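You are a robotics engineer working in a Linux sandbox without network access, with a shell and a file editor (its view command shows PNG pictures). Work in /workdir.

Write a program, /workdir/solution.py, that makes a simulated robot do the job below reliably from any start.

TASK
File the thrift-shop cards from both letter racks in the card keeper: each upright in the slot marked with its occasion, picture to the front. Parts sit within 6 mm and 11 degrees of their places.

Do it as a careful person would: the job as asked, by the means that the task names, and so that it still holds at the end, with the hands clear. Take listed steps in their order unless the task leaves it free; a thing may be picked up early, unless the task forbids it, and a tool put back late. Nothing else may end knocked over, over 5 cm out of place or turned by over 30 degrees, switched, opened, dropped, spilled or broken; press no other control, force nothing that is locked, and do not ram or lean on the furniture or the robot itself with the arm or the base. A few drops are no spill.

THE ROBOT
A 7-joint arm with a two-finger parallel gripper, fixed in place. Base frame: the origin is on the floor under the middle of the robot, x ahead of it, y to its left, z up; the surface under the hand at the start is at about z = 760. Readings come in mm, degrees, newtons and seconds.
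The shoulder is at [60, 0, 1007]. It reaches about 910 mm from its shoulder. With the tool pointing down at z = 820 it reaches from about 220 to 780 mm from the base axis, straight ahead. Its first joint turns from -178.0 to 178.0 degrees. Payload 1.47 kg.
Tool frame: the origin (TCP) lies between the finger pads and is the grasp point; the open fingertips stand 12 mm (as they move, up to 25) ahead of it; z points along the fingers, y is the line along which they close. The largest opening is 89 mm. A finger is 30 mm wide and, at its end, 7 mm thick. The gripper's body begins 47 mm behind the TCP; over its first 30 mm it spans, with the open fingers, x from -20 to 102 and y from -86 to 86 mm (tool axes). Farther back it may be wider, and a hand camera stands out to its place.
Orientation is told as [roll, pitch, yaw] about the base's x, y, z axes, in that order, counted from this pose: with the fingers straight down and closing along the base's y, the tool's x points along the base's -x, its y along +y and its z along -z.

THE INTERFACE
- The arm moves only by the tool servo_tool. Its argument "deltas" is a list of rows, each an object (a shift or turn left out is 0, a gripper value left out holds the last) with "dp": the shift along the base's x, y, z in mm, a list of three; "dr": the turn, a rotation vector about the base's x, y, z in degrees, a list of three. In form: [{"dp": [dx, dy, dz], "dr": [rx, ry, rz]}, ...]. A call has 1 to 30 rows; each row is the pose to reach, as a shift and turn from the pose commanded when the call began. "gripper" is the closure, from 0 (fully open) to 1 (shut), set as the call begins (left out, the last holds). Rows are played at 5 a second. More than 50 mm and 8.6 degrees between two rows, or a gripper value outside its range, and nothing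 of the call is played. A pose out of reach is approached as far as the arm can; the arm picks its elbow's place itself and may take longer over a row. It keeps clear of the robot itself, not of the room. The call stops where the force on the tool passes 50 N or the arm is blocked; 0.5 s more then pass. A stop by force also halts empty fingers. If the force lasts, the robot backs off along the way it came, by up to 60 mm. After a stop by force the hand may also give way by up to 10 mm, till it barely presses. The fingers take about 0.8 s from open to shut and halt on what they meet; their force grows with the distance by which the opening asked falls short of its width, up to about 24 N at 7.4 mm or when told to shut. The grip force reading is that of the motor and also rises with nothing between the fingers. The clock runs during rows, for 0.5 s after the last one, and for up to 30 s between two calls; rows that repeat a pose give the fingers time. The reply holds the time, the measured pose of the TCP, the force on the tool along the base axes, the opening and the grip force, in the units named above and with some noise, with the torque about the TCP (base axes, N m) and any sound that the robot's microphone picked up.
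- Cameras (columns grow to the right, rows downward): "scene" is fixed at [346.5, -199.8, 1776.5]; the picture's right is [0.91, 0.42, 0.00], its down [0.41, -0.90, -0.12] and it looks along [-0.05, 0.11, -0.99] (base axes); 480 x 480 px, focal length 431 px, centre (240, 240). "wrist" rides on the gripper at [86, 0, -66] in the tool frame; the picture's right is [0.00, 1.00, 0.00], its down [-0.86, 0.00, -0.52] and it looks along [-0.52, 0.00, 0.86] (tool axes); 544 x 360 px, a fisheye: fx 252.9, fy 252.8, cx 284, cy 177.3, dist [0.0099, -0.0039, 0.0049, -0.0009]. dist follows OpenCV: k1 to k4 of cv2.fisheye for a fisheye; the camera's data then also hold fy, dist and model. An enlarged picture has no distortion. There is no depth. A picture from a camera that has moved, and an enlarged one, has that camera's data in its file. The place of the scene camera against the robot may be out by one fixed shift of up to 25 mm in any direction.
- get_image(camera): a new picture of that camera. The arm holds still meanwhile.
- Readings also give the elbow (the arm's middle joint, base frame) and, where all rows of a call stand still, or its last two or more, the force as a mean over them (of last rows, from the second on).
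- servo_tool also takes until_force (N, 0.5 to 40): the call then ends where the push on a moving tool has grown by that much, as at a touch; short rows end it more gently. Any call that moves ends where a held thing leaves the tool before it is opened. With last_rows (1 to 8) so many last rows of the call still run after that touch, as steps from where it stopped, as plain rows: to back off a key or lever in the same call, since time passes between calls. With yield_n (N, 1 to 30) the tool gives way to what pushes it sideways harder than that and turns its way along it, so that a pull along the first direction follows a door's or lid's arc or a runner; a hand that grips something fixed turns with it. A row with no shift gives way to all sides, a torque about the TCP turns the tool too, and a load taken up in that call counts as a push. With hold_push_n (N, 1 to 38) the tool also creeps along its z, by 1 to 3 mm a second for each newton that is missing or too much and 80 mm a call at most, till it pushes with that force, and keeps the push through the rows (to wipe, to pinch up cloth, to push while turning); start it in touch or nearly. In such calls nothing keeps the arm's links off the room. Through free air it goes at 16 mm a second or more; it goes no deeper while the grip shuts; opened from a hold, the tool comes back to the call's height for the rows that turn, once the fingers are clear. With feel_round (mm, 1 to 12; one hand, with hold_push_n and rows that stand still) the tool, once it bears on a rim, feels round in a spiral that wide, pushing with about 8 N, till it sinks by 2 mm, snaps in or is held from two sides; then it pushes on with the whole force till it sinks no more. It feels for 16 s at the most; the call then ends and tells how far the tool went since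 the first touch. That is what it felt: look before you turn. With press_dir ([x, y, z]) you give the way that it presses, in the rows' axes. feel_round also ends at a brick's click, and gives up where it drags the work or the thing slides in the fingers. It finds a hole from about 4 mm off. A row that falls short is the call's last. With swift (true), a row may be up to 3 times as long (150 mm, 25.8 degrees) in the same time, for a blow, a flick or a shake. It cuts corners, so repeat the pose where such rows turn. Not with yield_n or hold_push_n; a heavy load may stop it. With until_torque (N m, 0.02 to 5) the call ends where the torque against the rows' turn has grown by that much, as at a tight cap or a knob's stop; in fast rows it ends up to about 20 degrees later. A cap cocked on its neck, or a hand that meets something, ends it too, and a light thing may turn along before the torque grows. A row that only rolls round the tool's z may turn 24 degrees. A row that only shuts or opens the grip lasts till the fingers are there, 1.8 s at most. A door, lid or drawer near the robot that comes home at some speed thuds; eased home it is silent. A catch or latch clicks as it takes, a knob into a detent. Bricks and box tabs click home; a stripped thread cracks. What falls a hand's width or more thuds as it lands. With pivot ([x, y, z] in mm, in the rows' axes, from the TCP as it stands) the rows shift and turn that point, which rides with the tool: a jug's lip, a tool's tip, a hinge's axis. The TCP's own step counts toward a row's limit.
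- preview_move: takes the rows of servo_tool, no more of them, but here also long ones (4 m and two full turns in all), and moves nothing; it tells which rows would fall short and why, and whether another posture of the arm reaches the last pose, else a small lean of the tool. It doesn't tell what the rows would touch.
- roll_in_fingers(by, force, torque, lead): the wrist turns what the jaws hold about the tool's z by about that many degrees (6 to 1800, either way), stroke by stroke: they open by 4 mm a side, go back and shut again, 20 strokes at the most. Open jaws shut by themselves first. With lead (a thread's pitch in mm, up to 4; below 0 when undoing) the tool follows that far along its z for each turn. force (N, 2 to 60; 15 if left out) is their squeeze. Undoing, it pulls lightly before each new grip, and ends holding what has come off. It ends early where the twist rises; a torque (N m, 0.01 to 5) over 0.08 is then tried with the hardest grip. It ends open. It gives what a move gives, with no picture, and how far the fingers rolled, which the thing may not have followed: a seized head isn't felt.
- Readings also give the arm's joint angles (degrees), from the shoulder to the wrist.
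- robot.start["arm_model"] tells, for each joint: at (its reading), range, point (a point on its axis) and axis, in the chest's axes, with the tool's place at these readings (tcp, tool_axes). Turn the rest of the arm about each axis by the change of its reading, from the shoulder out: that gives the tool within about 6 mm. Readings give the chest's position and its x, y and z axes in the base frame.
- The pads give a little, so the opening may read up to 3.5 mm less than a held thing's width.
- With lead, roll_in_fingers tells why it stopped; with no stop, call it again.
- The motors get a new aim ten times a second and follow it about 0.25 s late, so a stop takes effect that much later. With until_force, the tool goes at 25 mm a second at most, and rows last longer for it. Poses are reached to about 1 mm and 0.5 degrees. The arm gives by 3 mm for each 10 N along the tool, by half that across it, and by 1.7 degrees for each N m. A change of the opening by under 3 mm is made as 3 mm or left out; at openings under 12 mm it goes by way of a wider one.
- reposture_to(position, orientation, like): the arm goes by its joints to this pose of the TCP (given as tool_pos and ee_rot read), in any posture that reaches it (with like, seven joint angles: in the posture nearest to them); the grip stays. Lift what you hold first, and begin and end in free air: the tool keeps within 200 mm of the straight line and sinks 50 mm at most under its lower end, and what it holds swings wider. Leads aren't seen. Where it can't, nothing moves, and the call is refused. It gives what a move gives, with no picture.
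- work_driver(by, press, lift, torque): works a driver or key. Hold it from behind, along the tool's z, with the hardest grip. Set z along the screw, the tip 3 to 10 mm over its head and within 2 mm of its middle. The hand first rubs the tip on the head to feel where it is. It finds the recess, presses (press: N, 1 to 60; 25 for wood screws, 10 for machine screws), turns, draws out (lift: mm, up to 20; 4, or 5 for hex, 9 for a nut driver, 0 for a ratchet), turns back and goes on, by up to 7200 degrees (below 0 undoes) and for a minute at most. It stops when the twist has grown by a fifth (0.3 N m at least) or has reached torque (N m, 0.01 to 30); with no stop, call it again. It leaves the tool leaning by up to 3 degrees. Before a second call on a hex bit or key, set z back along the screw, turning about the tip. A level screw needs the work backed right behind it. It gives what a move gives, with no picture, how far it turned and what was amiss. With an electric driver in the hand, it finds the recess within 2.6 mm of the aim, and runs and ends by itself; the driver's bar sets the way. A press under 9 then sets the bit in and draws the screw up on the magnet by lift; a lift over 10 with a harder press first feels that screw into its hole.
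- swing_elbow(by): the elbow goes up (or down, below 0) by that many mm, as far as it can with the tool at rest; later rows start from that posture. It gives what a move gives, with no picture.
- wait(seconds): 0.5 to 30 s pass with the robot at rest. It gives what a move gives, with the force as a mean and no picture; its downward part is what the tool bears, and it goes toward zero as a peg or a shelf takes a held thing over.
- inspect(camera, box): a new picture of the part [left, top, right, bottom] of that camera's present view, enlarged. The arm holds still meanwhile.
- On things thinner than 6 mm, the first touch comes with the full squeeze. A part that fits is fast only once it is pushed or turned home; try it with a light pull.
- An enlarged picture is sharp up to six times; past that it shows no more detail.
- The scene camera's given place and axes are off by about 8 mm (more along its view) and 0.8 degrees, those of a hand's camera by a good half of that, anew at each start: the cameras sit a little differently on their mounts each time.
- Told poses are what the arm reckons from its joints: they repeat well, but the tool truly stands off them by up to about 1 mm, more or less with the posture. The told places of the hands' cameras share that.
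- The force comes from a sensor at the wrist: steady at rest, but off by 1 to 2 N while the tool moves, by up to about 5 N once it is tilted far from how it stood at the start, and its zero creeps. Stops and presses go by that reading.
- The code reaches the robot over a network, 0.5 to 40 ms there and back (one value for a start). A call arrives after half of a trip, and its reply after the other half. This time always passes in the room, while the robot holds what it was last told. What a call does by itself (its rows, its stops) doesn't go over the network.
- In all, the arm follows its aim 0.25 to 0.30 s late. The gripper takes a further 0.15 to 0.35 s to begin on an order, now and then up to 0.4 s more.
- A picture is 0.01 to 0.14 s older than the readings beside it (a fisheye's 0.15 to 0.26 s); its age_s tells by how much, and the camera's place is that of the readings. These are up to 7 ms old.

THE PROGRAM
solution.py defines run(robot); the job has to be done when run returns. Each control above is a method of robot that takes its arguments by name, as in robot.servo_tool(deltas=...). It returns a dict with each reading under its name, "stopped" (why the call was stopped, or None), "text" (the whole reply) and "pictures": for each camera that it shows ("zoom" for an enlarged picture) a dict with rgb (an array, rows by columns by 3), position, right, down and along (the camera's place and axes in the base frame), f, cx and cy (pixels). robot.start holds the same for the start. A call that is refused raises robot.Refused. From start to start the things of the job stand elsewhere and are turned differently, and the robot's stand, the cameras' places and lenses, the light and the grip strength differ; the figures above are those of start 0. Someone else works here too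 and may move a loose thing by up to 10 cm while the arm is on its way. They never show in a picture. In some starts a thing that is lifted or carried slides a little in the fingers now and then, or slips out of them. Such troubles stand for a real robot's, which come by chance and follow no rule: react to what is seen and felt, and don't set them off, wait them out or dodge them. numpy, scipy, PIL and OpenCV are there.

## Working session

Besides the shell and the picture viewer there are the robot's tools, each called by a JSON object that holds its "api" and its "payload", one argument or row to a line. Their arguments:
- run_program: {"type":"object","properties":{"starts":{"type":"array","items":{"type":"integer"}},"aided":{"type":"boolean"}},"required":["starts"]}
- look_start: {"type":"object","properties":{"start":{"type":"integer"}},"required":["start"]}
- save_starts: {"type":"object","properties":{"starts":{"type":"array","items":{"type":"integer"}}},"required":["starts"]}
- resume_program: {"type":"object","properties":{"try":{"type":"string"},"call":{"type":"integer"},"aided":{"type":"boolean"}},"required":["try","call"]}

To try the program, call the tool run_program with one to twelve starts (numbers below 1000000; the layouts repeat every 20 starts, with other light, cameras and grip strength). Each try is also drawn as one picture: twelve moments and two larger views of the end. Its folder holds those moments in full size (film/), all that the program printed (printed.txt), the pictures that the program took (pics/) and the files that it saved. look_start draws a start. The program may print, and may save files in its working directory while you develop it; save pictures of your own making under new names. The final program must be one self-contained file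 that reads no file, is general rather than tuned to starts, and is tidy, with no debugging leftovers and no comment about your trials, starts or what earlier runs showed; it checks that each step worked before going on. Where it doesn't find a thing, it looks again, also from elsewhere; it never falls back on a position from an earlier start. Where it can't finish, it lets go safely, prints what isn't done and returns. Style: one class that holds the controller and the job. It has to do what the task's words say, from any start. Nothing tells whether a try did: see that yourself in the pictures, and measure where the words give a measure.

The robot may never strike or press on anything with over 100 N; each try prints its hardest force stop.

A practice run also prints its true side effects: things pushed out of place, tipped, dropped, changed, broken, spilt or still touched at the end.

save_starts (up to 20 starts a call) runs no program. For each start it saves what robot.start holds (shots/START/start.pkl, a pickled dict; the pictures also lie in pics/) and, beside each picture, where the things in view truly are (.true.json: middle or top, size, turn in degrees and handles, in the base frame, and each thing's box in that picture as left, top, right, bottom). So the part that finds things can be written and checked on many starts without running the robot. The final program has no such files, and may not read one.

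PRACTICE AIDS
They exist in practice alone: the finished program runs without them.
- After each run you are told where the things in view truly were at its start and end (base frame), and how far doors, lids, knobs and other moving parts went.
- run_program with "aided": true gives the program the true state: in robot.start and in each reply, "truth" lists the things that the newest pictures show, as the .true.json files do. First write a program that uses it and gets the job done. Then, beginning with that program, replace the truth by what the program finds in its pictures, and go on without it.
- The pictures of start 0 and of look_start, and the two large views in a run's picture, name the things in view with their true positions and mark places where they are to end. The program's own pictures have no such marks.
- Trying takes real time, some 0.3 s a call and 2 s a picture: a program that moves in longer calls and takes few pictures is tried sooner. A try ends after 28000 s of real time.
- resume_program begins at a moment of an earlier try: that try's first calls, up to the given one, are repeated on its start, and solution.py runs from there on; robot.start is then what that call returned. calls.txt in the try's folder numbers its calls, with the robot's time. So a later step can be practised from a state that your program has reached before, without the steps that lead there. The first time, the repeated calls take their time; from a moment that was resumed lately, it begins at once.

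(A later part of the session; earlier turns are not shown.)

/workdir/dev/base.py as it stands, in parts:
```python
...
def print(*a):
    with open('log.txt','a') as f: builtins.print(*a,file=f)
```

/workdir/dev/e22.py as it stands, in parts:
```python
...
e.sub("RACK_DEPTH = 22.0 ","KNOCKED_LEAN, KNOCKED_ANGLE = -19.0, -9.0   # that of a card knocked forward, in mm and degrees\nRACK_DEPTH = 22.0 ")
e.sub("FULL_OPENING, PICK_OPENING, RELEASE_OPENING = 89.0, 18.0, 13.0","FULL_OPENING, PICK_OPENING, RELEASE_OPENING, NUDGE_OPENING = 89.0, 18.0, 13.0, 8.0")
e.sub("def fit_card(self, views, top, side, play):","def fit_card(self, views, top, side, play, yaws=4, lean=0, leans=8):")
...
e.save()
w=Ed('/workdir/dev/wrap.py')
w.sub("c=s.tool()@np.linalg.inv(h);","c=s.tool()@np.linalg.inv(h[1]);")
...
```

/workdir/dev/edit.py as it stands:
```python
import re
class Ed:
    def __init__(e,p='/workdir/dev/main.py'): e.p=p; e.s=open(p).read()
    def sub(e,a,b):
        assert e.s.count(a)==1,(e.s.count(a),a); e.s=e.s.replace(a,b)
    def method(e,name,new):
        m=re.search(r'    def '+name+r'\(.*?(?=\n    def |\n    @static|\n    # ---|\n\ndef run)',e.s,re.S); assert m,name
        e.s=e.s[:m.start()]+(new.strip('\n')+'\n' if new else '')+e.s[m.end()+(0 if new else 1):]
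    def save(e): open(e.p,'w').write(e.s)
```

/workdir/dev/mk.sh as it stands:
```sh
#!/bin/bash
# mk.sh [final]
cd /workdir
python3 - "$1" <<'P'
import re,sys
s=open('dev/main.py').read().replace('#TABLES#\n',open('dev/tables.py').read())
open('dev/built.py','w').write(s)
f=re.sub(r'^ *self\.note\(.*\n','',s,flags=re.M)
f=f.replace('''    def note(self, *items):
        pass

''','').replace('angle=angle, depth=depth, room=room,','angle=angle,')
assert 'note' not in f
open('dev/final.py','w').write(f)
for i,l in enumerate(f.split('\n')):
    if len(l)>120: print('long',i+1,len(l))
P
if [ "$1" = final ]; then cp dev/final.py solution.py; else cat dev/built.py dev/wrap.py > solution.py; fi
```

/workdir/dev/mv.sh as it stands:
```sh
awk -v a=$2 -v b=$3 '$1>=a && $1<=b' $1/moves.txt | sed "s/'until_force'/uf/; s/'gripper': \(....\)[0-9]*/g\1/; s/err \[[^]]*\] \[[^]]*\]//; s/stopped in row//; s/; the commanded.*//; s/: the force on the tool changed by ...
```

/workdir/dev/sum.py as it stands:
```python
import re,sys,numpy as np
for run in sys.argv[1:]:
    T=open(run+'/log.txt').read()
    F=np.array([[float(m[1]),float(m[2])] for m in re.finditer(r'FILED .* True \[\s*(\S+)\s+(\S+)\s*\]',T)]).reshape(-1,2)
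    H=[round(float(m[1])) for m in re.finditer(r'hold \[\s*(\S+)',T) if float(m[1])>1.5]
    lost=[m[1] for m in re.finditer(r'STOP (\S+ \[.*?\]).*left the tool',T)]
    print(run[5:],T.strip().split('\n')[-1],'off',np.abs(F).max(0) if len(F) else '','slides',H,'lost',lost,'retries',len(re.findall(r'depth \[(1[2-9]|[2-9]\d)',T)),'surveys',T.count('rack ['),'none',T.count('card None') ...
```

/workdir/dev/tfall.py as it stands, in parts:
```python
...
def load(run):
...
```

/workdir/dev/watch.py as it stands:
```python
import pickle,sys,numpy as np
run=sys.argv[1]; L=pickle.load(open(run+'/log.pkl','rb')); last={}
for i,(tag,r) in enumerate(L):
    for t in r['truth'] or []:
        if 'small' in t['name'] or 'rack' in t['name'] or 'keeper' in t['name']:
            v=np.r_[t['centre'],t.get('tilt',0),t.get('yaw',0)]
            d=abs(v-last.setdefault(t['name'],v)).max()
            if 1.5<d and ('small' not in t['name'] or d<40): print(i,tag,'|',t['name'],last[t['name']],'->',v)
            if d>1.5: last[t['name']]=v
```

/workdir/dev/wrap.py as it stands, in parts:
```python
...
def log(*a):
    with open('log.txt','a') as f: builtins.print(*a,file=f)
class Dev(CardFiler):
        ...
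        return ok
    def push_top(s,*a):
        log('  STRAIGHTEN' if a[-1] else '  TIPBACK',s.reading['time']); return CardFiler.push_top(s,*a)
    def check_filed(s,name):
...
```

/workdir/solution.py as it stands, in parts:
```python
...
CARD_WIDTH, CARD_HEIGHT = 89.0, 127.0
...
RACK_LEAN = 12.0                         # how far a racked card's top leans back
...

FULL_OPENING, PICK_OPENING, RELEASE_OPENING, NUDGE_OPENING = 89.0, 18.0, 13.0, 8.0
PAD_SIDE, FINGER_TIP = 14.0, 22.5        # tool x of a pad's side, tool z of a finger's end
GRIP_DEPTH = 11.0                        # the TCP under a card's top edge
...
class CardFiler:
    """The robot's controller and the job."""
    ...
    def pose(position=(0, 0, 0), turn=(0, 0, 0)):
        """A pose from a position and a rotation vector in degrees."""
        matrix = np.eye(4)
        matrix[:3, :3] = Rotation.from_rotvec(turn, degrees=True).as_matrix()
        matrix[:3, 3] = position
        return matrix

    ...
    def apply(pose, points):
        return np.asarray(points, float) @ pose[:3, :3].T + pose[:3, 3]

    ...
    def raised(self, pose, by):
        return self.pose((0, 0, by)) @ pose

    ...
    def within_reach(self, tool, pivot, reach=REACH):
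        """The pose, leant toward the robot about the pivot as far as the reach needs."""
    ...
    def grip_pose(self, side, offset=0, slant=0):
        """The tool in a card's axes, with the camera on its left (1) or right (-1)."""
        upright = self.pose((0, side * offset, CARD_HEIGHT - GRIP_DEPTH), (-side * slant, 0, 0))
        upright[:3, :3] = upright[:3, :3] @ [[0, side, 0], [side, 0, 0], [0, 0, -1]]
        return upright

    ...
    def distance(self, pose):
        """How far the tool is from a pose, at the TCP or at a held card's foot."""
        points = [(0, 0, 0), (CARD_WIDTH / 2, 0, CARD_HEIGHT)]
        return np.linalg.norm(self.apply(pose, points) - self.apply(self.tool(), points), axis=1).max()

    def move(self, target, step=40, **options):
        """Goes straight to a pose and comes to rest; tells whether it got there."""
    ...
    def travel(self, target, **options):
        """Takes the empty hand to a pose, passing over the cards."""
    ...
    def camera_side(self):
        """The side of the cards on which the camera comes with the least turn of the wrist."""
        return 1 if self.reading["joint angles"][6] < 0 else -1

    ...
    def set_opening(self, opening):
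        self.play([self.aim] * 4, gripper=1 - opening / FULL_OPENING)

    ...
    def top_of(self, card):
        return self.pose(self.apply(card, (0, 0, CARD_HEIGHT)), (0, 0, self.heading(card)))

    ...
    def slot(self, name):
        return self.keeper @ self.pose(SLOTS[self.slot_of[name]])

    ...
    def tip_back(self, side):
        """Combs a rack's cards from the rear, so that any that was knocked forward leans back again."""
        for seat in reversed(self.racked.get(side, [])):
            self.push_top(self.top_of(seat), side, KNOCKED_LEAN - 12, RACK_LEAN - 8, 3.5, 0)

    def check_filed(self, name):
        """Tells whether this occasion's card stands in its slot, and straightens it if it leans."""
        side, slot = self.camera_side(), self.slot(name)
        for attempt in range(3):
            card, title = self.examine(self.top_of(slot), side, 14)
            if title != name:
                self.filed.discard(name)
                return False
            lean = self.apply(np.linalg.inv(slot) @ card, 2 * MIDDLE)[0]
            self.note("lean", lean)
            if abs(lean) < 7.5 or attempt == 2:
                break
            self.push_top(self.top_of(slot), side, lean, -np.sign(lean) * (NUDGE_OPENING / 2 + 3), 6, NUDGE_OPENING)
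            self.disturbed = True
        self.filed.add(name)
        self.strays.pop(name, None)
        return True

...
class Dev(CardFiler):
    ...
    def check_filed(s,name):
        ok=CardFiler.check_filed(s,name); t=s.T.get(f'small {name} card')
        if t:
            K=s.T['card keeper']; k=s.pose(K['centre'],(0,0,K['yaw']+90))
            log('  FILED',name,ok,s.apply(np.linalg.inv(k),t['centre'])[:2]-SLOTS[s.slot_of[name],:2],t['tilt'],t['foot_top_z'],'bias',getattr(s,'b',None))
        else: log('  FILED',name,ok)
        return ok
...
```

```bash
cd /workdir; python3 dev/sum.py runs/027_*; grep -nE "FILED|FALLEN|RETRIEVE|STRAIGHT|STOP|PICK|plan|shove|find_fallen|lean|depth" runs/027_start110/log.txt | cut -c1-200 | head -120
```

```text
027_start110 done 10 1374.3 off [5.7  1.59] slides [6, 6, 12, 5] lost ['117.8 [486.1, 426.8, 1060.3]'] retries 2 surveys 4 none 2 blocked 0  grips {'25 20', '22 8'} 
027_start112 done 11 723.1 off [3.28 1.59] slides [] lost [] retries 0 surveys 3 none 0 blocked 0  grips {'22 0', '22 8'} 
027_start129 done 11 639.9 off [2.  1.5] slides [12, 6, 5] lost [] retries 0 surveys 3 none 0 blocked 0  grips  
14:    depth [-0.33]
18:    lean [3.]
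19:  FILED wedding True [ 2.38 -0.88] 1 [768.0, 895.0] bias None
29:  STOP 117.8 [486.1, 426.8, 1060.3] {} stopped in row 5: the held thing left the tool; the commanded pose is now the measured one
33:  FILED good luck False [-19.95  20.68] 90 [792.0, 794.0] bias None
34:find_fallen good luck 128.5 [ 485.88  426.8  1105.3 ]
41:  FALLEN good luck true [ -4.79 -31.36   0.47] 90 err [-0.03  0.39 -0.55] 90.0
42:    shove [-78.71  14.32   0.  ] [ True]
43:  STOP 212.4 [511.8, 416.3, 817.1] {'until_force': 1.5} stopped in row 8: the force on the tool changed by as much as was asked; the commanded pos
44:find_fallen good luck 227.5 [456.51 426.53 793.03]
51:  FALLEN good luck true [-52.39  32.83   0.47] 90 err [-0.03 -0.56  0.62] 90.0
52:    plan {'merit': np.float64(6.926418386647184), 'angle': -90, 'depth': 24, 'room': np.float64(5.321098020232682), 'scoop': 45} 45 [348.1  436.91 768.23  45.02]
53:  STOP 320.7 [375.3, 410.8, 847.9] {'until_force': 2.5} stopped in row 12: the force on the tool changed by as much as was asked; the commanded po
54:    depth [15.19]
55:  STOP 335.3 [373.0, 412.1, 850.7] {'until_force': 2.5} stopped in row 11: the force on the tool changed by as much as was asked; the commanded po
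56:    depth [17.99]
57:  STOP 350.5 [376.6, 408.0, 844.2] {'until_force': 2.5} stopped in row 14: the force on the tool changed by as much as was asked; the commanded po
58:    depth [11.69]
59:find_fallen good luck 363.3 [401.52 387.77 876.38]
66:  FALLEN good luck true [-69.21  81.98  40.47] 68 err [ 0.55  0.01 -0.1 ] 68.2
67:    plan {'merit': np.float64(11.20914391364977), 'angle': -30, 'depth': 33, 'room': np.float64(10.0), 'scoop': 0} 0 [485.53 426.01 768.23  44.83]
68:    depth [0.7]
72:    lean [2.6]
73:  FILED good luck True [ 1.26 -0.53] 1 [768.0, 895.0] bias None
74:RETRIEVE good luck True 477.2
94:    depth [-0.77]
98:    lean [3.7]
99:  FILED birthday True [ 2.57 -1.59] 2 [768.0, 895.0] bias None
109:    depth [-0.61]
113:    lean [3.1]
114:  FILED easter True [ 2.17 -0.53] 1 [768.0, 895.0] bias None
124:    depth [-0.3]
128:    lean [2.7]
129:  FILED get-well True [1.26 0.53] 1 [768.0, 895.0] bias None
140:    depth [-0.86]
144:    lean [2.6]
145:  FILED halloween True [ 1.87 -0.53] 1 [768.0, 895.0] bias None
155:    depth [-0.25]
159:    lean [2.3]
160:  FILED thank-you True [ 1.56 -0.88] 1 [768.0, 895.0] bias None
170:    depth [2.79]
174:    lean [2.3]
175:  FILED new home True [1.67 0.17] 1 [768.0, 895.0] bias None
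185:    depth [-0.82]
189:    lean [2.5]
190:  FILED christmas True [ 1.46 -0.17] 1 [768.0, 895.0] bias None
200:    depth [0.31]
204:    lean [-12.4]
205:  STRAIGHTEN 1009.4
209:    lean [-12.3]
210:  STRAIGHTEN 1020.0
214:    lean [-12.2]
215:  FILED new baby True [-5.7  -0.17] 6 [768.0, 894.0] bias None
225:    depth [0.56]
229:    lean [2.2]
230:  FILED valentine True [ 1.56 -0.53] 1 [768.0, 895.0] bias None
234:    lean [3.4]
235:  FILED christmas True [2.17 0.53] 1 [768.0, 895.0] bias None
239:    lean [4.2]
240:  FILED birthday True [ 2.57 -1.59] 2 [768.0, 895.0] bias None
244:    lean [2.7]
245:  FILED thank-you True [ 1.56 -0.88] 1 [768.0, 895.0] bias None
249:    lean [2.9]
250:  FILED get-well True [1.97 1.24] 1 [768.0, 895.0] bias None
254:    lean [11.3]
255:  STRAIGHTEN 1097.5
259:    lean [11.5]
260:  STRAIGHTEN 1107.0
264:    lean [11.8]
265:  FILED wedding True [ 5.2  -0.88] 6 [768.0, 894.0] bias None
269:  FILED new baby False [-5.7  -0.17] 6 [768.0, 894.0] bias None
270:find_fallen new baby 1123.7 [453.88 542.74 768.23]
279:  FALLEN new baby true [69.4  53.03 38.47] 6 err None None
280:RETRIEVE new baby False 1181.0
284:    lean [2.3]
285:  FILED easter True [ 2.17 -0.53] 1 [768.0, 895.0] bias None
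289:    lean [3.2]
290:  FILED halloween True [ 1.87 -0.53] 1 [768.0, 895.0] bias None
294:    lean [2.7]
295:  FILED valentine True [ 1.56 -0.53] 1 [768.0, 895.0] bias None
299:    lean [2.3]
300:  FILED good luck True [1.97 0.17] 1 [768.0, 895.0] bias None
304:    lean [2.7]
305:  FILED new home True [1.67 0.17] 1 [768.0, 895.0] bias None
309:    lean [2.4]
310:  FILED christmas True [2.17 0.53] 1 [768.0, 895.0] bias None
314:    lean [3.7]
315:  FILED birthday True [ 2.57 -1.59] 2 [768.0, 895.0] bias None
319:    lean [2.6]
320:  FILED thank-you True [ 1.56 -0.88] 1 [768.0, 895.0] bias None
324:    lean [2.5]
325:  FILED get-well True [1.97 1.24] 1 [768.0, 895.0] bias None
329:    lean [11.5]
330:  STRAIGHTEN 1219.3
334:    lean [10.93]
335:  STRAIGHTEN 1229.2
339:    lean [11.5]
340:  FILED wedding True [ 5.2  -0.88] 6 [768.0, 894.0] bias None
344:    lean [2.1]
345:  FILED easter True [ 2.17 -0.53] 1 [768.0, 895.0] bias None
349:    lean [2.9]
350:  FILED halloween True [ 1.87 -0.53] 1 [768.0, 895.0] bias None
354:    lean [2.5]
355:  FILED valentine True [ 1.56 -0.53] 1 [768.0, 895.0] bias None
359:    lean [3.]
360:  FILED good luck True [1.97 0.17] 1 [768.0, 895.0] bias None
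364:    lean [2.2]
365:  FILED new home True [1.67 0.17] 1 [768.0, 895.0] bias None
369:    lean [2.2]
370:  FILED christmas True [2.17 0.53] 1 [768.0, 895.0] bias None
374:    lean [3.8]
375:  FILED birthday True [ 2.57 -1.59] 2 [768.0, 895.0] bias None
379:    lean [2.1]
380:  FILED thank-you True [ 1.56 -0.88] 1 [768.0, 895.0] bias None
384:    lean [2.7]
385:  FILED get-well True [1.97 1.24] 1 [768.0, 895.0] bias None
389:    lean [11.5]
390:  STRAIGHTEN 1276.6
394:    lean [11.5]
395:  STRAIGHTEN 1286.3
```

```bash
cd /workdir && sed -n 191,215p runs/027_start110/log.txt | cut -c1-200; sed -n 266,280p runs/027_start110/log.txt | cut -c1-200; bash dev/mv.sh runs/027_start110 975 1022 | cut -c1-260
```

```text
    fit [-0.4 -0.4  0.1  6.4] [0.08 0.8  0.73 0.83]
    title new baby [0.92 0.69 0.  ]
card new baby  err [-0.96  0.47  0.02] 0.2
    grip 22 8 0
    keeper [437.83 453.08 792.53  45.05]
    pinch [0.7]
    foot [51.12] [86] [0.2]
    hold [-0.67 -0.14 -0.24]
    holderr [-0.12 -0.45  0.09] 0 0.2
    depth [0.31]
    fit [-12.4  -0.8  -0.2  -6.2] [0.76 0.76 0.53 0.58]
    title new baby [ 0.84  0.52 -0.25]
card new baby  err [ 0.18 -0.67  1.09] -0.2
    lean [-12.4]
  STRAIGHTEN 1009.4
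    fit [-12.3  -0.4  -0.   -6.8] [0.64 0.7  0.52 0.49]
    title new baby [0.82 0.51 0.25]
card new baby  err [0.96 0.26 1.07] 0.0
    lean [-12.3]
  STRAIGHTEN 1020.0
    fit [-12.2  -0.4  -0.2  -6.6] [0.   0.67 0.53 0.55]
    title new baby [0.8  0.52 0.25]
card new baby  err [0.83 0.23 1.07] -0.2
    lean [-12.2]
  FILED new baby True [-5.7  -0.17] 6 [768.0, 894.0] bias None
    fit [-11.    0.4  -0.1  -6. ] [-0.4   0.7   0.5   0.57]
    title new baby [0.45 0.39 0.5 ]
card None
  FILED new baby False [-5.7  -0.17] 6 [768.0, 894.0] bias None
find_fallen new baby 1123.7 [453.88 542.74 768.23]
    fallen [378.69 554.93 786.5 ] [0.25] [0.24]
    fallen [449.31 538.47 852.71] [0.27] [-0.01]
    fallen [450.11 539.1  829.69] [0.28] [0.01]
    fallen [442.06 512.89 868.37] [0.22] [0.26]
    fallen [406.08 553.18 788.06] [0.22] [0.04]
    fallen [379.13 554.74 787.43] [0.21] [0.29]
    fallen [443.11 511.47 866.5 ] [0.01] [0.08]
    fallen [449.09 539.51 831.14] [0.17] [0.25]
  FALLEN new baby true [69.4  53.03 38.47] 6 err None None
RETRIEVE new baby False 1181.0
975.4 4 {g1.0} [241.7, 650.1, 905.9] [-0.2, -7.7, 141.3]  [1.2, 0.9, -0.9] 0.8 [90.6, 46.7, -31.5, 65.4, 31.2, 72.5, 97.4] 603 None
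978.1 11 {uf: 3} [241.6, 650.5, 951.2] [0.0, -7.7, 141.2]  [0.3, 0.1, -0.5] 0.8 [88.8, 45.8, -31.3, 58.8, 29.9, 79.2, 99.5] 615 None
979.7 5 {} [240.1, 642.4, 1059.8] [-3.6, -9.6, 141.7]  [0.1, 0.3, -0.9] 0.8 [86.1, 41.2, -30.6, 48.6, 28.2, 88.7, 102.4] 631 None
982.4 11 {} [479.0, 414.2, 1059.9] [0.0, -7.9, 135.1]  [0.4, 0.1, -0.8] 0.8 [68.1, 28.5, -39.5, 69.3, 25.4, 89.9, 76.3] 595 None
983.8 3 {} [478.7, 414.4, 1059.0] [0.0, -7.9, 135.1]  [0.3, -0.3, -0.5] 0.8 [68.2, 28.5, -39.5, 69.6, 25.4, 89.7, 76.3] 595 None
985.4 5 {} [462.8, 519.9, 1059.0] [-5.1, -8.4, 135.9]  [0.7, -0.5, -0.8] 0.8 [67.6, 40.4, -36.9, 51.6, 31.8, 89.5, 84.3] 626 None
990.3 22 {uf: 3} [468.2, 527.5, 963.2] [-0.1, -7.8, 135.1]  [0.3, 0.1, -0.6] 0.8 [67.0, 46.7, -34.2, 55.7, 32.1, 84.5, 83.2] 621 None
993.3 12 {uf: 3} [468.3, 527.7, 918.1] [-0.1, -7.8, 135.1]  [0.7, -0.2, -0.4] 0.8 [68.6, 47.1, -33.5, 62.7, 32.5, 77.6, 81.4] 607 None
997.2 17 {uf: 2.5} [468.7, 528.2, 889.8] [-0.1, -7.8, 135.1]  [0.4, 0.1, -0.7] 0.8 [70.1, 48.7, -35.1, 65.5, 34.8, 74.5, 79.6] 601 None
999.3 16 {uf: 2} [468.7, 527.9, 883.9] [0.0, -7.8, 135.1]  [0.3, -0.4, -0.4] 0.8 [70.1, 49.0, -34.9, 66.0, 34.9, 73.8, 79.5] 598  8
1001.0 6 {} [471.2, 529.3, 884.3] [0.5, -7.8, 135.0]  [-0.9, -1.0, 0.1] 0.8 [69.0, 50.2, -34.5, 63.5, 34.9, 75.4, 80.0] 605 None
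1002.8 4 {g0.85} [471.1, 529.2, 884.3] [0.0, -7.7, 135.1]  [0.1, 0.1, -0.4] 12.7 [69.5, 49.7, -34.7, 64.6, 34.9, 74.4, 79.8] 605 None
1004.9 8 {} [476.1, 525.2, 928.8] [0.0, -7.7, 135.1]  [0.4, -0.5, -0.5] 12.7 [67.6, 48.1, -34.7, 59.4, 33.3, 80.3, 81.2] 616 None
1006.3 4 {} [475.7, 525.4, 981.7] [-0.9, -8.1, 135.2]  [0.3, -0.3, -0.2] 12.7 [65.2, 47.0, -34.1, 52.1, 32.4, 86.7, 83.3] 627 None
1007.8 5 {g0.79} [386.3, 510.6, 989.9] [-0.1, -0.2, 135.0]  [0.2, -0.4, -0.8] 18.1 [86.5, 32.5, -41.7, 76.7, 21.6, 78.6, 90.1] 579 None
1009.4 5 {g0.79} [453.0, 542.8, 955.1] [-0.3, 0.1, 135.0]  [0.0, 0.0, -0.8] 18.1 [72.1, 49.0, -36.7, 53.9, 26.9, 83.8, 88.1] 626 None
1011.5 4 {g0.91} [454.0, 543.4, 955.1] [-0.3, 0.1, 135.0]  [-0.1, -0.4, -0.6] 8.1 [71.9, 49.3, -36.6, 53.4, 27.0, 84.0, 88.2] 626 None
1012.6 3 {} [444.8, 533.9, 931.9] [-0.4, 0.0, 135.0]  [0.5, -0.3, -0.1] 8.1 [75.8, 45.7, -37.3, 64.3, 26.3, 77.6, 86.9] 607 None
1014.2 7 {uf: 2} [445.4, 534.0, 920.0] [-0.3, 0.0, 135.0]  [0.7, -0.5, 0.2] 8.1 [75.8, 46.1, -36.9, 65.5, 26.4, 76.0, 86.6] 602  5
1015.9 6 {} [445.2, 534.0, 944.3] [-0.3, 0.1, 135.0]  [0.4, -0.6, -0.7] 8.1 [75.0, 45.4, -36.9, 62.3, 25.7, 79.4, 87.4] 610 None
1017.3 4 {g0.79} [385.4, 511.3, 989.9] [0.2, 0.0, 134.9]  [0.2, -0.1, -0.6] 18.1 [85.2, 32.1, -39.6, 76.4, 20.2, 78.7, 91.2] 579 None
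1018.4 3 {g0.79} [386.8, 512.2, 990.2] [0.2, 0.0, 134.9]  [-0.1, -0.3, -0.2] 18.1 [84.9, 32.5, -39.5, 75.8, 20.3, 78.9, 91.1] 579 None
1020.0 5 {g0.79} [454.3, 543.7, 955.8] [0.1, 0.1, 135.2]  [0.4, 0.0, -0.6] 18.1 [70.4, 49.6, -34.6, 51.7, 25.6, 84.9, 88.6] 626 None
```

```bash
cd /workdir && cat dev/sf.py; python3 dev/sf.py "look_at_card" 6 0.5 400 runs/027_start110 >/dev/null 2>&1; python3 - <<'P'
import pickle
L=pickle.load(open('runs/027_start110/log.pkl','rb'))
for i,(t,r) in enumerate(L):
    if 'look_at_card' in t and r.get('found') is not None: print(i,t,r['found'][1],end=' | ')
P
```

```text
import sys,pickle,cv2,numpy as np,re
sys.path.insert(0,'dev')
# sf.py regex cols scale max run...
rx,cols,sc,mx=sys.argv[1],int(sys.argv[2]),float(sys.argv[3]),int(sys.argv[4])
ims=[]
for run in sys.argv[5:]:
    k=0
    for t,r in pickle.load(open(run+'/log.pkl','rb')):
        if re.search(rx,t) and k<mx:
            k+=1
            for c in r['pictures'].values():
                i=cv2.resize(c['rgb'][...,::-1],None,fx=sc,fy=sc,interpolation=cv2.INTER_AREA).copy(); cv2.putText(i,run.split('start')[-1]+' '+t,(5,15),0,0.45,(0,255,0),1); ims.append(i)
W=max(i.shape[1] for i in ims);rows=[]
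for k in range(0,len(ims),cols):
    g=ims[k:k+cols]; H=max(i.shape[0] for i in g)
    r=np.zeros((H,W*cols,3),np.uint8)
    for j,i in enumerate(g): r[:i.shape[0],j*W:j*W+i.shape[1]]=i
    rows.append(r)
cv2.imwrite('pics/m.png',np.vstack(rows))
14 look_at_card None wedding | 19 look_at_card None wedding | 21 look_at_card None good luck | 26 look_at_card None None | 68 look_at_card None good luck | 75 look_at_card None birthday | 80 look_at_card None birthday | 82 look_at_card None easter | 87 look_at_card None easter | 89 look_at_card None get-well | 94 look_at_card None get-well | 100 look_at_card None halloween | 105 look_at_card None halloween | 107 look_at_card None thank-you | 112 look_at_card None thank-you | 114 look_at_card None new home | 119 look_at_card None new home | 121 look_at_card None christmas | 126 look_at_card None christmas | 128 look_at_card None new baby | 133 look_at_card None new baby | 135 look_at_card None new baby | 137 look_at_card None new baby | 139 look_at_card None valentine | 144 look_at_card None valentine | 146 look_at_card None christmas | 148 look_at_card None birthday | 150 look_at_card None thank-you | 152 look_at_card None get-well | 154 look_at_card None wedding | 156 look_at_card None wedding | 158 look_at_card None wedding | 160 look_at_card None None | 186 look_at_card None easter | 188 look_at_card None halloween | 190 look_at_card None valentine | 192 look_at_card None good luck | 194 look_at_card None new home | 196 look_at_card None christmas | 198 look_at_card None birthday | 200 look_at_card None thank-you | 202 look_at_card None get-well | 204 look_at_card None wedding | 206 look_at_card None wedding | 208 look_at_card None wedding | 210 look_at_card None easter | 212 look_at_card None halloween | 214 look_at_card None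 valentine | 216 look_at_card None good luck | 218 look_at_card None new home | 220 look_at_card None christmas | 222 look_at_card None birthday | 224 look_at_card None thank-you | 226 look_at_card None get-well | 228 look_at_card None wedding | 230 look_at_card None wedding | 232 look_at_card None wedding | 234 look_at_card None easter | 236 look_at_card None halloween | 238 look_at_card None valentine | 240 look_at_card None good luck | 242 look_at_card None new home | 244 look_at_card None christmas | 246 look_at_card None birthday | 248 look_at_card None thank-you | 250 look_at_card None get-well | 252 look_at_card None wedding | 254 look_at_card None wedding | 256 look_at_card None wedding | 258 look_at_card None easter | 260 look_at_card None halloween | 262 look_at_card None valentine | 264 look_at_card None good luck | 266 look_at_card None new home | 
```

```bash
cd /workdir && python3 dev/watch.py runs/027_start110 | grep -E "wedding|new baby" | cut -c1-200 | head -30; bash dev/mv.sh runs/027_start110 1021 1030 | cut -c1-260;  bash dev/mv.sh runs/027_start110 1095 1112 | cut -c1-260
```

```text
25 look_at_card None | small wedding card [435. 523. 831.   1. -45.] -> [437. 525. 831.   6. -45.]
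1022.1 4 {g0.91} [454.3, 543.5, 955.6] [0.1, 0.2, 135.2]  [0.2, -0.2, -0.6] 8.1 [70.4, 49.6, -34.6, 51.8, 25.6, 84.8, 88.6] 626 None
1023.2 3 {} [445.4, 534.4, 931.8] [0.1, 0.2, 135.2]  [0.1, -0.5, -0.3] 8.1 [74.4, 45.8, -35.3, 63.1, 24.8, 78.2, 87.4] 608 None
1024.8 7 {uf: 2} [445.2, 535.1, 919.9] [0.1, 0.1, 135.2]  [0.5, -0.4, 0.6] 8.1 [74.5, 46.2, -34.8, 64.3, 24.9, 76.6, 87.3] 602  5
1026.5 6 {} [445.2, 534.9, 944.6] [0.1, 0.2, 135.2]  [-0.2, -0.3, -0.7] 8.1 [73.6, 45.5, -34.8, 61.0, 24.3, 80.1, 87.9] 612 None
1027.9 4 {g0.79} [386.6, 511.0, 989.7] [-0.2, 0.0, 134.8]  [0.8, -0.1, -0.5] 18.1 [84.0, 31.3, -37.6, 76.9, 18.9, 77.8, 91.8] 579 None
1029.5 5 {g0.79} [453.5, 543.1, 955.0] [-0.2, 0.0, 134.8]  [-0.2, -0.2, -0.5] 18.1 [70.2, 48.5, -33.0, 53.4, 24.3, 83.6, 89.3] 626 None
1095.9 4 {g0.79} [365.1, 489.8, 990.4] [-0.1, -0.2, 135.3]  [0.4, -0.4, -0.7] 18.1 [83.1, 22.9, -31.4, 86.7, 12.3, 73.8, 95.0] 551 None
1097.5 5 {g0.79} [432.9, 521.2, 955.1] [-0.1, -0.2, 135.3]  [0.5, -0.2, -0.4] 18.1 [72.5, 38.6, -28.7, 68.6, 18.1, 76.9, 89.9] 598 None
1099.4 4 {g0.91} [432.8, 521.2, 955.0] [-0.1, -0.2, 135.3]  [0.5, -0.2, -0.3] 8.1 [72.5, 38.6, -28.7, 68.7, 18.1, 76.9, 89.9] 598 None
1100.6 3 {} [441.0, 529.4, 931.7] [-0.1, -0.2, 135.3]  [0.4, -0.4, -0.7] 8.1 [71.2, 41.9, -27.8, 67.0, 18.9, 75.3, 89.6] 601 None
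1102.1 7 {uf: 2} [441.0, 528.6, 919.8] [-0.1, -0.2, 135.3]  [0.6, -0.7, 0.4] 8.1 [72.9, 42.7, -30.2, 68.5, 20.9, 73.9, 88.5] 596  5
1103.8 6 {} [440.9, 529.3, 944.9] [-0.1, -0.2, 135.3]  [0.5, -0.5, -0.9] 8.1 [72.2, 42.1, -30.1, 65.1, 20.4, 77.6, 89.1] 604 None
1105.4 5 {g0.79} [365.5, 490.9, 990.0] [-0.1, 0.1, 134.8]  [0.7, -0.3, -0.8] 18.1 [84.2, 23.4, -32.8, 86.3, 12.8, 73.9, 95.2] 551 None
1107.0 5 {g0.79} [432.4, 522.5, 955.1] [-0.1, 0.1, 134.8]  [0.2, -0.4, -0.7] 18.1 [73.3, 39.1, -29.9, 68.3, 18.6, 77.2, 90.2] 598 None
1109.0 4 {g0.91} [432.3, 522.5, 955.1] [-0.1, 0.1, 134.8]  [0.3, -0.4, -0.9] 8.1 [73.4, 39.1, -29.9, 68.3, 18.6, 77.1, 90.3] 598 None
1110.2 3 {} [440.8, 530.6, 931.7] [-0.1, 0.1, 134.8]  [0.3, -0.5, -0.4] 8.1 [72.0, 42.4, -28.9, 66.5, 19.5, 75.6, 89.9] 601 None
1111.7 7 {uf: 2} [440.8, 530.5, 919.9] [-0.1, 0.1, 134.8]  [0.5, -0.7, 0.1] 8.1 [72.1, 42.7, -28.6, 68.0, 19.6, 73.8, 89.8] 596  5
```

```bash
cd /workdir && ls shots | head -30; cat dev/knock.py; cat dev/off.py; grep -n "" runs/027_start110/calls.txt | sed -n '600,660p' | cut -c1-120
```

```text
0
1
10
11
12
13
14
15
16
17
18
19
2
3
4
5
6
7
8
9

# ---- development: knocked racks and leaning filed cards ----
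import random
class Dropped(BaseException): pass
class Knock(Dev):
    def file_card(s,card,name,side):
        ok=Dev.file_card(s,card,name,side)
        if len(s.filed)==s.when and not getattr(s,'did',0):
            s.did=1
            for sd,seats in s.racked.items():
                for k,seat in enumerate(seats):
                    if s.rnd.random()<0.6:
                        top=s.top_of(seat); s.look_at_card(top,sd,0,0,60)
                        CardFiler.push_top(s,top,sd,12,-19-4-s.rnd.choice([0,0,6]),6,8)
            log('KNOCKED')
            s.return_to_keeper()
            for sd in s.racked: s.tip_back(sd)
            return False
        return ok
    def stand(s,place,hold):
        if s.rnd.random()<0.35 and s.carry_over(place,hold) and s.carry(s.raised(place,80),hold,step=10) and s.carry(s.raised(place,40),hold,step=5,until_force=3) and s.move(s.raised(place,18)@hold,2,until_force=2.5):
            log('LOOSE'); s.move(s.pose(place[:3,0]*s.rnd.choice([-2,2]))@s.aim); s.let_go(); return True
        return Dev.stand(s,place,hold)
def run(robot):
    d=Knock(robot); d.rnd=random.Random(int(np.asarray(robot.start['pictures']['scene']['rgb']).sum()))
    d.when=d.rnd.randint(1,3)
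    try: d.run()
    except Exception: log(traceback.format_exc()); raise
    finally: pickle.dump(d.pics,open('log.pkl','wb')); log('done',len(d.filed),d.reading['time'])
import sys,pickle,glob; sys.path.insert(0,'dev')
from built import *
np.set_printoptions(precision=2,suppress=True,linewidth=200)
class Rb:
    def __init__(s,n): s.start=pickle.load(open(f'shots/{int(n)%20}/start.pkl','rb'))
class Off(CardFiler):
    def __init__(s,run):
        CardFiler.__init__(s,Rb(run.split('start')[-1])); s.L=pickle.load(open(run+'/log.pkl','rb')); s.notes=[]; s.run_=run
    def at(s,i):
        s.i=i; t,r=s.L[i]; s.mount_error=r['err']; s.keeper=r['keeper']; s._tool=r['tool']; s.notes=[]; return r
    def tool(s): return getattr(s,'_tool',None) if hasattr(s,'_tool') else CardFiler.tool(s)
    def v(s,i): return s.view(s.L[i][1]['pictures']['zoom'],s.L[i][1]['err'])
    def look(s,*a,**k): s.i+=1; return s.v(s.i-1)
    def note(s,*a): s.notes.append(a)
    def idx(s,tag): return [i for i,(t,r) in enumerate(s.L) if t.startswith(tag)]
    def truth(s,i): return {t['name']:t for t in (s.L[i][1]['truth'] or [])}
600:600 1011.5 s servo_tool
601:601 1012.6 s servo_tool
602:602 1014.2 s servo_tool
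603:603 1015.9 s servo_tool
604:604 1017.3 s servo_tool
605:605 1018.4 s servo_tool
606:606 1018.4 s inspect
607:607 1020.0 s servo_tool
608:608 1020.0 s inspect
609:609 1022.1 s servo_tool
610:610 1023.2 s servo_tool
611:611 1024.8 s servo_tool
612:612 1026.5 s servo_tool
613:613 1027.9 s servo_tool
614:614 1027.9 s inspect
615:615 1029.5 s servo_tool
616:616 1029.5 s inspect
617:617 1030.9 s servo_tool
618:618 1033.5 s servo_tool
619:619 1033.5 s inspect
620:620 1034.9 s servo_tool
621:621 1034.9 s inspect
622:622 1036.5 s servo_tool
623:623 1039.3 s servo_tool
624:624 1042.3 s servo_tool
625:625 1044.0 s servo_tool
626:626 1046.0 s servo_tool
627:627 1048.7 s servo_tool
628:628 1050.3 s servo_tool
629:629 1053.0 s servo_tool
630:630 1053.0 s inspect
631:631 1053.1 s inspect
632:632 1053.2 s inspect
633:633 1054.4 s servo_tool
634:634 1055.6 s servo_tool
635:635 1060.5 s servo_tool
636:636 1063.5 s servo_tool
637:637 1067.4 s servo_tool
638:638 1069.4 s servo_tool
639:639 1071.1 s servo_tool
640:640 1072.9 s servo_tool
641:641 1075.0 s servo_tool
642:642 1076.4 s servo_tool
643:643 1077.9 s servo_tool
644:644 1077.9 s inspect
645:645 1079.5 s servo_tool
646:646 1079.5 s inspect
647:647 1081.0 s servo_tool
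648:648 1082.9 s servo_tool
649:649 1082.9 s inspect
650:650 1084.5 s servo_tool
651:651 1084.5 s inspect
652:652 1086.1 s servo_tool
653:653 1086.1 s inspect
654:654 1087.8 s servo_tool
655:655 1087.8 s inspect
656:656 1089.4 s servo_tool
657:657 1089.4 s inspect
658:658 1091.0 s servo_tool
659:659 1091.0 s inspect
660:660 1092.6 s servo_tool
```

{"api": "save_starts", "payload": {
  "starts": [110]
}}

```text
shots/110: start.pkl, pics/000_scene.true.json, pics/000_wrist.true.json
```

```bash
cd /workdir && cat > dev/res.py <<'P'

# ---- development: resume ----
def restored(robot,run,i,cls=None):
    class R:
        def __getattr__(s,k): return getattr(robot,k)
    r=R(); r.start=pickle.load(open(f"/workdir/shots/{run.split('start')[-1]}/start.pkl",'rb'))
    d=(cls or Dev)(r); d.reading=robot.wait(seconds=0.5); d.aim=d.tool()
    L=pickle.load(open('/workdir/'+run+'/log.pkl','rb'))
    d.keeper,d.mount_error=L[i][1]['keeper'],L[i][1]['err']
    st=[x['state'] for t,x in L if 'state' in x]; st=min([(abs(k-i),x['state']) for k,(t,x) in enumerate(L) if 'state' in x],key=lambda a:a[0])[1]
    for k in ('racks','racked','faces','filed','slot_of'): setattr(d,k,st[k])
    return d
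P
cat > dev/x1.py <<'P'
def run(robot):
    d=restored(robot,'runs/027_start110',160)
    def push_top(top,side,lean,end,depth,opening):
        s=d
        tool = top @ s.pose((0, 0, GRIP_DEPTH + FINGER_TIP - CARD_HEIGHT - 5)) @ s.grip_pose(side)
        start, end = (s.within_reach(s.pose(top[:3, 0] * back) @ tool, s.apply(top, (back, 0, -5)))
                      for back in (lean+3*np.sign(lean), 0))
        s.set_opening(0)
        if s.travel(s.raised(start, 15)):
            s.move(start, 1.5, until_force=1.5)
        log('DRAG',s.reading['tool_pos'],s.reading['ft_force'])
        s.move(s.pose(end[:3,3]-start[:3,3])@s.aim, 2, until_force=4)
        log('DRAG',s.reading['tool_pos'],s.reading['ft_force'])
        s.move(s.raised(s.aim, 25), 8)
    d.push_top=push_top
    try:
        for n in ('wedding','new baby','wedding','get-well'): d.check_filed(n)
    finally: pickle.dump(d.pics,open('log.pkl','wb'))
P
bash dev/mk.sh; cat dev/res.py dev/x1.py >> solution.py
```

```text
(no output)
```

{"api": "resume_program", "payload": {
  "try": "027_start110",
  "call": 615,
  "aided": true
}}

```text
start 110: the program ran to its end; ended at 1086 s after 47 calls; force stops 0; side effects: none; picture: runs/029_start110/film.png
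truly, at the start (base frame, mm): small halloween card middle [155.0, 576.0, 829.0], turned -39.0 degrees; small thank-you card middle [173.0, 599.0, 835.0], turned -39.0 degrees; small new home card middle [192.0, 623.0, 841.0], turned -39.0 degrees; small christmas card middle [211.0, 646.0, 847.0], turned -39.0 degrees; small new baby card middle [230.0, 669.0, 853.0], turned -39.0 degrees; small valentine card middle [248.0, 693.0, 859.0], turned -39.0 degrees; small wedding card middle [543.0, 185.0, 829.0], turned -43.0 degrees; small good luck card middle [564.0, 207.0, 835.0], turned -43.0 degrees; small birthday card middle [584.0, 229.0, 841.0], turned -43.0 degrees; small easter card middle [604.0, 251.0, 847.0], turned -43.0 degrees; small get-well card middle [625.0, 273.0, 853.0], turned -43.0 degrees; long letter rack middle [198.0, 630.0, 789.0], turned -39.0 degrees; card keeper middle [438.0, 453.0, 776.0], turned -45.0 degrees
truly, at the end (base frame, mm): small halloween card middle [445.0, 385.0, 831.0], turned -45.0 degrees; small thank-you card middle [392.0, 480.0, 831.0], turned -45.0 degrees; small new home card middle [508.0, 449.0, 831.0], turned -45.0 degrees; small christmas card middle [349.0, 439.0, 831.0], turned -45.0 degrees; small new baby card middle [456.0, 544.0, 831.0], turned -45.0 degrees; small valentine card middle [248.0, 693.0, 859.0], turned -39.0 degrees; small wedding card middle [432.0, 519.0, 831.0], turned -45.0 degrees; small good luck card middle [487.0, 428.0, 831.0], turned -45.0 degrees; small birthday card middle [372.0, 459.0, 831.0], turned -45.0 degrees; small easter card middle [424.0, 364.0, 831.0], turned -45.0 degrees; small get-well card middle [412.0, 503.0, 831.0], turned -45.0 degrees; card keeper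 middle [438.0, 453.0, 776.0], turned -45.0 degrees; long letter rack middle [198.0, 630.0, 789.0], turned -39.0 degrees; white coffee mug middle [514.0, 791.0, 820.0], turned -38.0 degrees; short letter rack middle [580.0, 225.0, 786.0], turned -43.0 degrees; red coaster middle [502.0, 806.0, 762.0], turned -45.0 degrees
truly, parts that move: front leaf of the bethlehem card turns from 0 (shut) to 180 (open) degrees: -0 at the start, -0 to -0 on the way, -0 at the end; front leaf of the gold-bordered star card turns from 0 (shut) to 180 (open) degrees: -0 at the start, -0 to -0 on the way, -0 at the end; front leaf of the navy silent night card turns from 0 (shut) to 180 (open) degrees: -0 at the start, -0 to -0 on the way, -0 at the end; journal cover turns from 0 (shut) to 192 (open) degrees: -0 at the start, -0 to -0 on the way, -0 at the end; front leaf of the blue best-wishes card turns from 0 (shut) to 180 (open) degrees: -0 at the start, -0 to -0 on the way, -0 at the end; front leaf of the blue holy night card turns from 0 (shut) to 180 (open) degrees: 0.1 at the start, 0.1 to 0.1 on the way, 0.1 at the end
```

```bash
cd /workdir && cut -c1-200 runs/029_start110/log.txt
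```

```text
    fit [11.2  0.   0.8  5.6] [0.58 0.53 0.51 0.8 ]
    title wedding [ 0.75  0.36 -0.5 ]
card wedding  err [-0.61 -0.01  0.98] 0.9
    lean [11.21]
  STOP 1040.6 [442.7, 531.9, 919.4] {'until_force': 1.5} stopped in row 8: the force on the tool changed by as much as was asked; the commanded pos
DRAG [442.7, 531.9, 919.4] [0.4, -0.4, 0.1]
DRAG [432.7, 521.1, 919.8] [0.6, -0.3, 1.2]
    fit [12.  -1.2 -0.6  5.6] [-0.06  0.46  0.4   0.79]
    title wedding [0.82 0.36 0.25]
card wedding  err [0.17 1.1  1.06] -0.5
    lean [12.]
  STOP 1053.5 [443.7, 532.0, 919.3] {'until_force': 1.5} stopped in row 8: the force on the tool changed by as much as was asked; the commanded pos
DRAG [443.7, 532.0, 919.3] [0.0, -0.6, 0.3]
DRAG [432.4, 521.2, 919.9] [0.8, -0.4, -0.1]
    fit [-4.1 -2.   0.2 -1.4] [0.7  0.68 0.74 0.82]
    title wedding [0.82 0.39 0.25]
card wedding  err [-0.27 -0.47  0.76] 0.3
    lean [-4.1]
  FILED wedding True [-2.57 -1.59] 1 [768.0, 895.0] bias None
    fit [-12.3   0.   -0.2  -6.4] [0.71 0.71 0.51 0.51]
    title new baby [0.91 0.67 0.  ]
card new baby  err [ 0.29 -0.14  1.1 ] -0.1
    lean [-12.3]
  STOP 1069.7 [442.8, 532.2, 919.2] {'until_force': 1.5} stopped in row 8: the force on the tool changed by as much as was asked; the commanded pos
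DRAG [442.8, 532.2, 919.2] [0.7, -0.3, 0.3]
DRAG [453.3, 542.4, 919.6] [0.1, 0.2, 1.7]
    fit [ 2.8 -0.4 -0.   0.8] [0.67 0.61 0.52 0.85]
    title new baby [0.92 0.68 0.  ]
card new baby  err [-0.49  0.2   0.73] 0.1
    lean [2.8]
  FILED new baby True [ 2.07 -0.88] 1 [768.0, 895.0] bias None
    fit [-3.9 -0.8  0.2 -1.8] [0.71 0.64 0.7  0.79]
    title wedding [0.83 0.44 0.  ]
card wedding  err [0.38 0.48 0.75] 0.3
    lean [-3.9]
  FILED wedding True [-2.57 -1.59] 1 [768.0, 895.0] bias None
    fit [ 3.2  1.2 -0.   1.2] [0.71 0.55 0.73 0.79]
    title get-well [ 0.9   0.38 -0.5 ]
card get-well  err [-0.43 -0.89  0.74] 0.1
    lean [3.2]
  FILED get-well True [1.97 1.24] 1 [768.0, 895.0] bias None
```

```bash
cd /workdir && cat > dev/e26.py <<'P'
from edit import *
e=Ed()
e.method('push_top','''
    def push_top(self, top, side, start, end, resting):
        """Moves the shut fingertips along a top edge's back axis, resting on the edge or else just under its level."""
        tool = top @ self.pose((0, 0, GRIP_DEPTH + FINGER_TIP - CARD_HEIGHT - 3.5)) @ self.grip_pose(side)
        start, end = (self.within_reach(self.pose(top[:3, 0] * back) @ tool, self.apply(top, (back, 0, -3.5)))
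                      for back in (start, end))
        self.set_opening(0)
        if self.travel(self.raised(start, 15)):
            self.move(start, 1.5, until_force=1.5)
        if resting or self.distance(start) < 2:
            self.move(self.raised(end, self.aim[2, 3] - start[2, 3]), 2, until_force=3.5)
        self.move(self.raised(self.aim, 25), 8)
''')
e.sub("KNOCKED_LEAN - 12, RACK_LEAN - 8, 3.5, 0)","KNOCKED_LEAN - 12, RACK_LEAN - 8, resting=False)")
e.sub("self.push_top(self.top_of(slot), side, lean, -np.sign(lean) * (NUDGE_OPENING / 2 + 3), 6, NUDGE_OPENING)",
      "self.push_top(self.top_of(slot), side, lean - 3 * np.sign(lean), -6 * np.sign(lean), resting=True)")
e.sub("FULL_OPENING, PICK_OPENING, RELEASE_OPENING, NUDGE_OPENING = 89.0, 18.0, 13.0, 8.0","FULL_OPENING, PICK_OPENING, RELEASE_OPENING = 89.0, 18.0, 13.0")
e.save()
P
cd dev && python3 e26.py && cd .. && python3 - <<'P'
s=open('/workdir/dev/wrap.py').read()
s=s.replace('''    def push_top(s,*a):
        log('  STRAIGHTEN' if a[-1] else '  TIPBACK',s.reading['time']); return CardFiler.push_top(s,*a)''','''    def push_top(s,*a,resting):
        log('  STRAIGHTEN' if resting else '  TIPBACK',s.reading['time']); return CardFiler.push_top(s,*a,resting)''')
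open('/workdir/dev/wrap.py','w').write(s)
s=open('/workdir/dev/knock.py').read()
s=s.replace("CardFiler.push_top(s,top,sd,12,-19-4-s.rnd.choice([0,0,6]),6,8)","CardFiler.push_top(s,top,sd,12,-19-s.rnd.choice([0,0,6]),True)")
open('/workdir/dev/knock.py','w').write(s)
P
cat > dev/x1.py <<'P'
def run(robot):
    d=restored(robot,'runs/027_start110',160)
    try:
        for n in ('wedding','new baby','wedding','get-well'): d.check_filed(n)
        for n in ('christmas','birthday','easter','new baby'):
            d.push_top(d.top_of(d.slot(n)),d.camera_side(),2,-14,resting=True)
        for n in ('christmas','birthday','easter','new baby'): d.check_filed(n)
    finally: pickle.dump(d.pics,open('log.pkl','wb'))
P
bash dev/mk.sh; cat dev/res.py dev/x1.py >> solution.py
```

```text
(no output)
```

{"api": "resume_program", "payload": {
  "try": "027_start110",
  "call": 615,
  "aided": true
}}

```text
start 110: the program ran to its end; ended at 1242 s after 155 calls; force stops 0; side effects: none; picture: runs/030_start110/film.png
truly, at the start (base frame, mm): small halloween card middle [155.0, 576.0, 829.0], turned -39.0 degrees; small thank-you card middle [173.0, 599.0, 835.0], turned -39.0 degrees; small new home card middle [192.0, 623.0, 841.0], turned -39.0 degrees; small christmas card middle [211.0, 646.0, 847.0], turned -39.0 degrees; small new baby card middle [230.0, 669.0, 853.0], turned -39.0 degrees; small valentine card middle [248.0, 693.0, 859.0], turned -39.0 degrees; small wedding card middle [543.0, 185.0, 829.0], turned -43.0 degrees; small good luck card middle [564.0, 207.0, 835.0], turned -43.0 degrees; small birthday card middle [584.0, 229.0, 841.0], turned -43.0 degrees; small easter card middle [604.0, 251.0, 847.0], turned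 -43.0 degrees; small get-well card middle [625.0, 273.0, 853.0], turned -43.0 degrees; long letter rack middle [198.0, 630.0, 789.0], turned -39.0 degrees; card keeper middle [438.0, 453.0, 776.0], turned -45.0 degrees
truly, at the end (base frame, mm): small halloween card middle [446.0, 385.0, 831.0], turned -45.0 degrees; small thank-you card middle [392.0, 480.0, 831.0], turned -45.0 degrees; small new home card middle [508.0, 449.0, 831.0], turned -45.0 degrees; small christmas card middle [349.0, 438.0, 831.0], turned -45.0 degrees; small new baby card middle [452.0, 538.0, 831.0], turned -45.0 degrees; small valentine card middle [248.0, 693.0, 859.0], turned -39.0 degrees; small wedding card middle [432.0, 520.0, 831.0], turned -45.0 degrees; small good luck card middle [488.0, 428.0, 831.0], turned -45.0 degrees; small birthday card middle [366.0, 454.0, 831.0], turned -45.0 degrees; small easter card middle [419.0, 359.0, 831.0], turned -45.0 degrees; small get-well card middle [412.0, 503.0, 831.0], turned -45.0 degrees; card keeper middle [438.0, 453.0, 776.0], turned -45.0 degrees; white coffee mug middle [514.0, 791.0, 820.0], turned -38.0 degrees; long letter rack middle [198.0, 630.0, 789.0], turned -39.0 degrees; front leaf of the gold-bordered star card middle [719.0, 604.0, 768.0], turned to -0.0 degrees (shut 0.0, open 180.0); red coaster middle [502.0, 806.0, 762.0], turned -45.0 degrees
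truly, parts that move: front leaf of the gold-bordered star card turns from 0 (shut) to 180 (open) degrees: -0 at the start, -0 to -0 on the way, -0 at the end; front leaf of the bethlehem card turns from 0 (shut) to 180 (open) degrees: -0 at the start, -0 to -0 on the way, -0 at the end
```

```bash
cd /workdir && grep -vE "fit|title|^card" $(ls -d runs/*_start110 | tail -1)/log.txt | cut -c1-130
```

```text
    lean [11.6]
  STRAIGHTEN 1035.1
  STOP 1040.7 [438.9, 527.5, 919.2] {'until_force': 1.5} stopped in row 9: the force on the tool changed by as much as was asked; 
    lean [-4.]
  FILED wedding True [-1.87 -0.88] 1 [768.0, 895.0] bias None
    lean [-12.4]
  STRAIGHTEN 1051.5
  STOP 1057.1 [447.4, 536.2, 919.2] {'until_force': 1.5} stopped in row 9: the force on the tool changed by as much as was asked; 
    lean [-11.8]
  STRAIGHTEN 1064.5
  STOP 1070.2 [447.2, 537.0, 919.1] {'until_force': 1.5} stopped in row 9: the force on the tool changed by as much as was asked; 
    lean [3.8]
  FILED new baby True [ 2.07 -2.3 ] 1 [768.0, 895.0] bias None
    lean [-3.4]
  FILED wedding True [-1.87 -0.88] 1 [768.0, 895.0] bias None
    lean [2.9]
  FILED get-well True [1.97 1.24] 1 [768.0, 895.0] bias None
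  STRAIGHTEN 1088.1
  STOP 1093.8 [349.3, 438.6, 919.7] {'until_force': 1.5} stopped in row 8: the force on the tool changed by as much as was asked; 
  STRAIGHTEN 1098.3
  STOP 1103.2 [371.0, 459.2, 919.6] {'until_force': 1.5} stopped in row 9: the force on the tool changed by as much as was asked; 
  STRAIGHTEN 1107.8
  STOP 1115.2 [423.2, 363.9, 919.9] {'until_force': 1.5} stopped in row 8: the force on the tool changed by as much as was asked; 
  STRAIGHTEN 1119.5
  STOP 1127.5 [455.5, 544.5, 919.9] {'until_force': 1.5} stopped in row 8: the force on the tool changed by as much as was asked; 
    lean [-12.1]
  STRAIGHTEN 1136.9
  STOP 1142.6 [341.5, 430.0, 918.9] {'until_force': 1.5} stopped in row 9: the force on the tool changed by as much as was asked; 
    lean [2.4]
  FILED christmas True [ 1.46 -0.17] 1 [768.0, 895.0] bias None
    lean [-9.8]
  STRAIGHTEN 1153.3
  STOP 1158.8 [365.0, 452.6, 919.5] {'until_force': 1.5} stopped in row 9: the force on the tool changed by as much as was asked; 
    lean [-12.2]
  STRAIGHTEN 1166.1
  STOP 1171.8 [362.1, 451.6, 919.2] {'until_force': 1.5} stopped in row 9: the force on the tool changed by as much as was asked; 
    lean [-12.3]
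  FILED birthday True [-5.2  -0.88] 6 [768.0, 894.0] bias None
    lean [-12.1]
  STRAIGHTEN 1184.1
  STOP 1189.6 [415.7, 355.8, 919.0] {'until_force': 1.5} stopped in row 9: the force on the tool changed by as much as was asked; 
    lean [-12.1]
  STRAIGHTEN 1197.1
  STOP 1202.8 [416.1, 356.1, 919.0] {'until_force': 1.5} stopped in row 9: the force on the tool changed by as much as was asked; 
    lean [-12.3]
  FILED easter True [-4.9  -0.53] 6 [768.0, 894.0] bias None
    lean [-11.4]
  STRAIGHTEN 1215.2
  STOP 1220.6 [447.3, 536.0, 919.2] {'until_force': 1.5} stopped in row 9: the force on the tool changed by as much as was asked; 
    lean [-12.3]
  STRAIGHTEN 1229.2
  STOP 1234.8 [447.6, 535.9, 919.5] {'until_force': 1.5} stopped in row 9: the force on the tool changed by as much as was asked; 
    lean [-12.1]
  FILED new baby True [-5.  -2.3] 6 [768.0, 894.0] bias None
```

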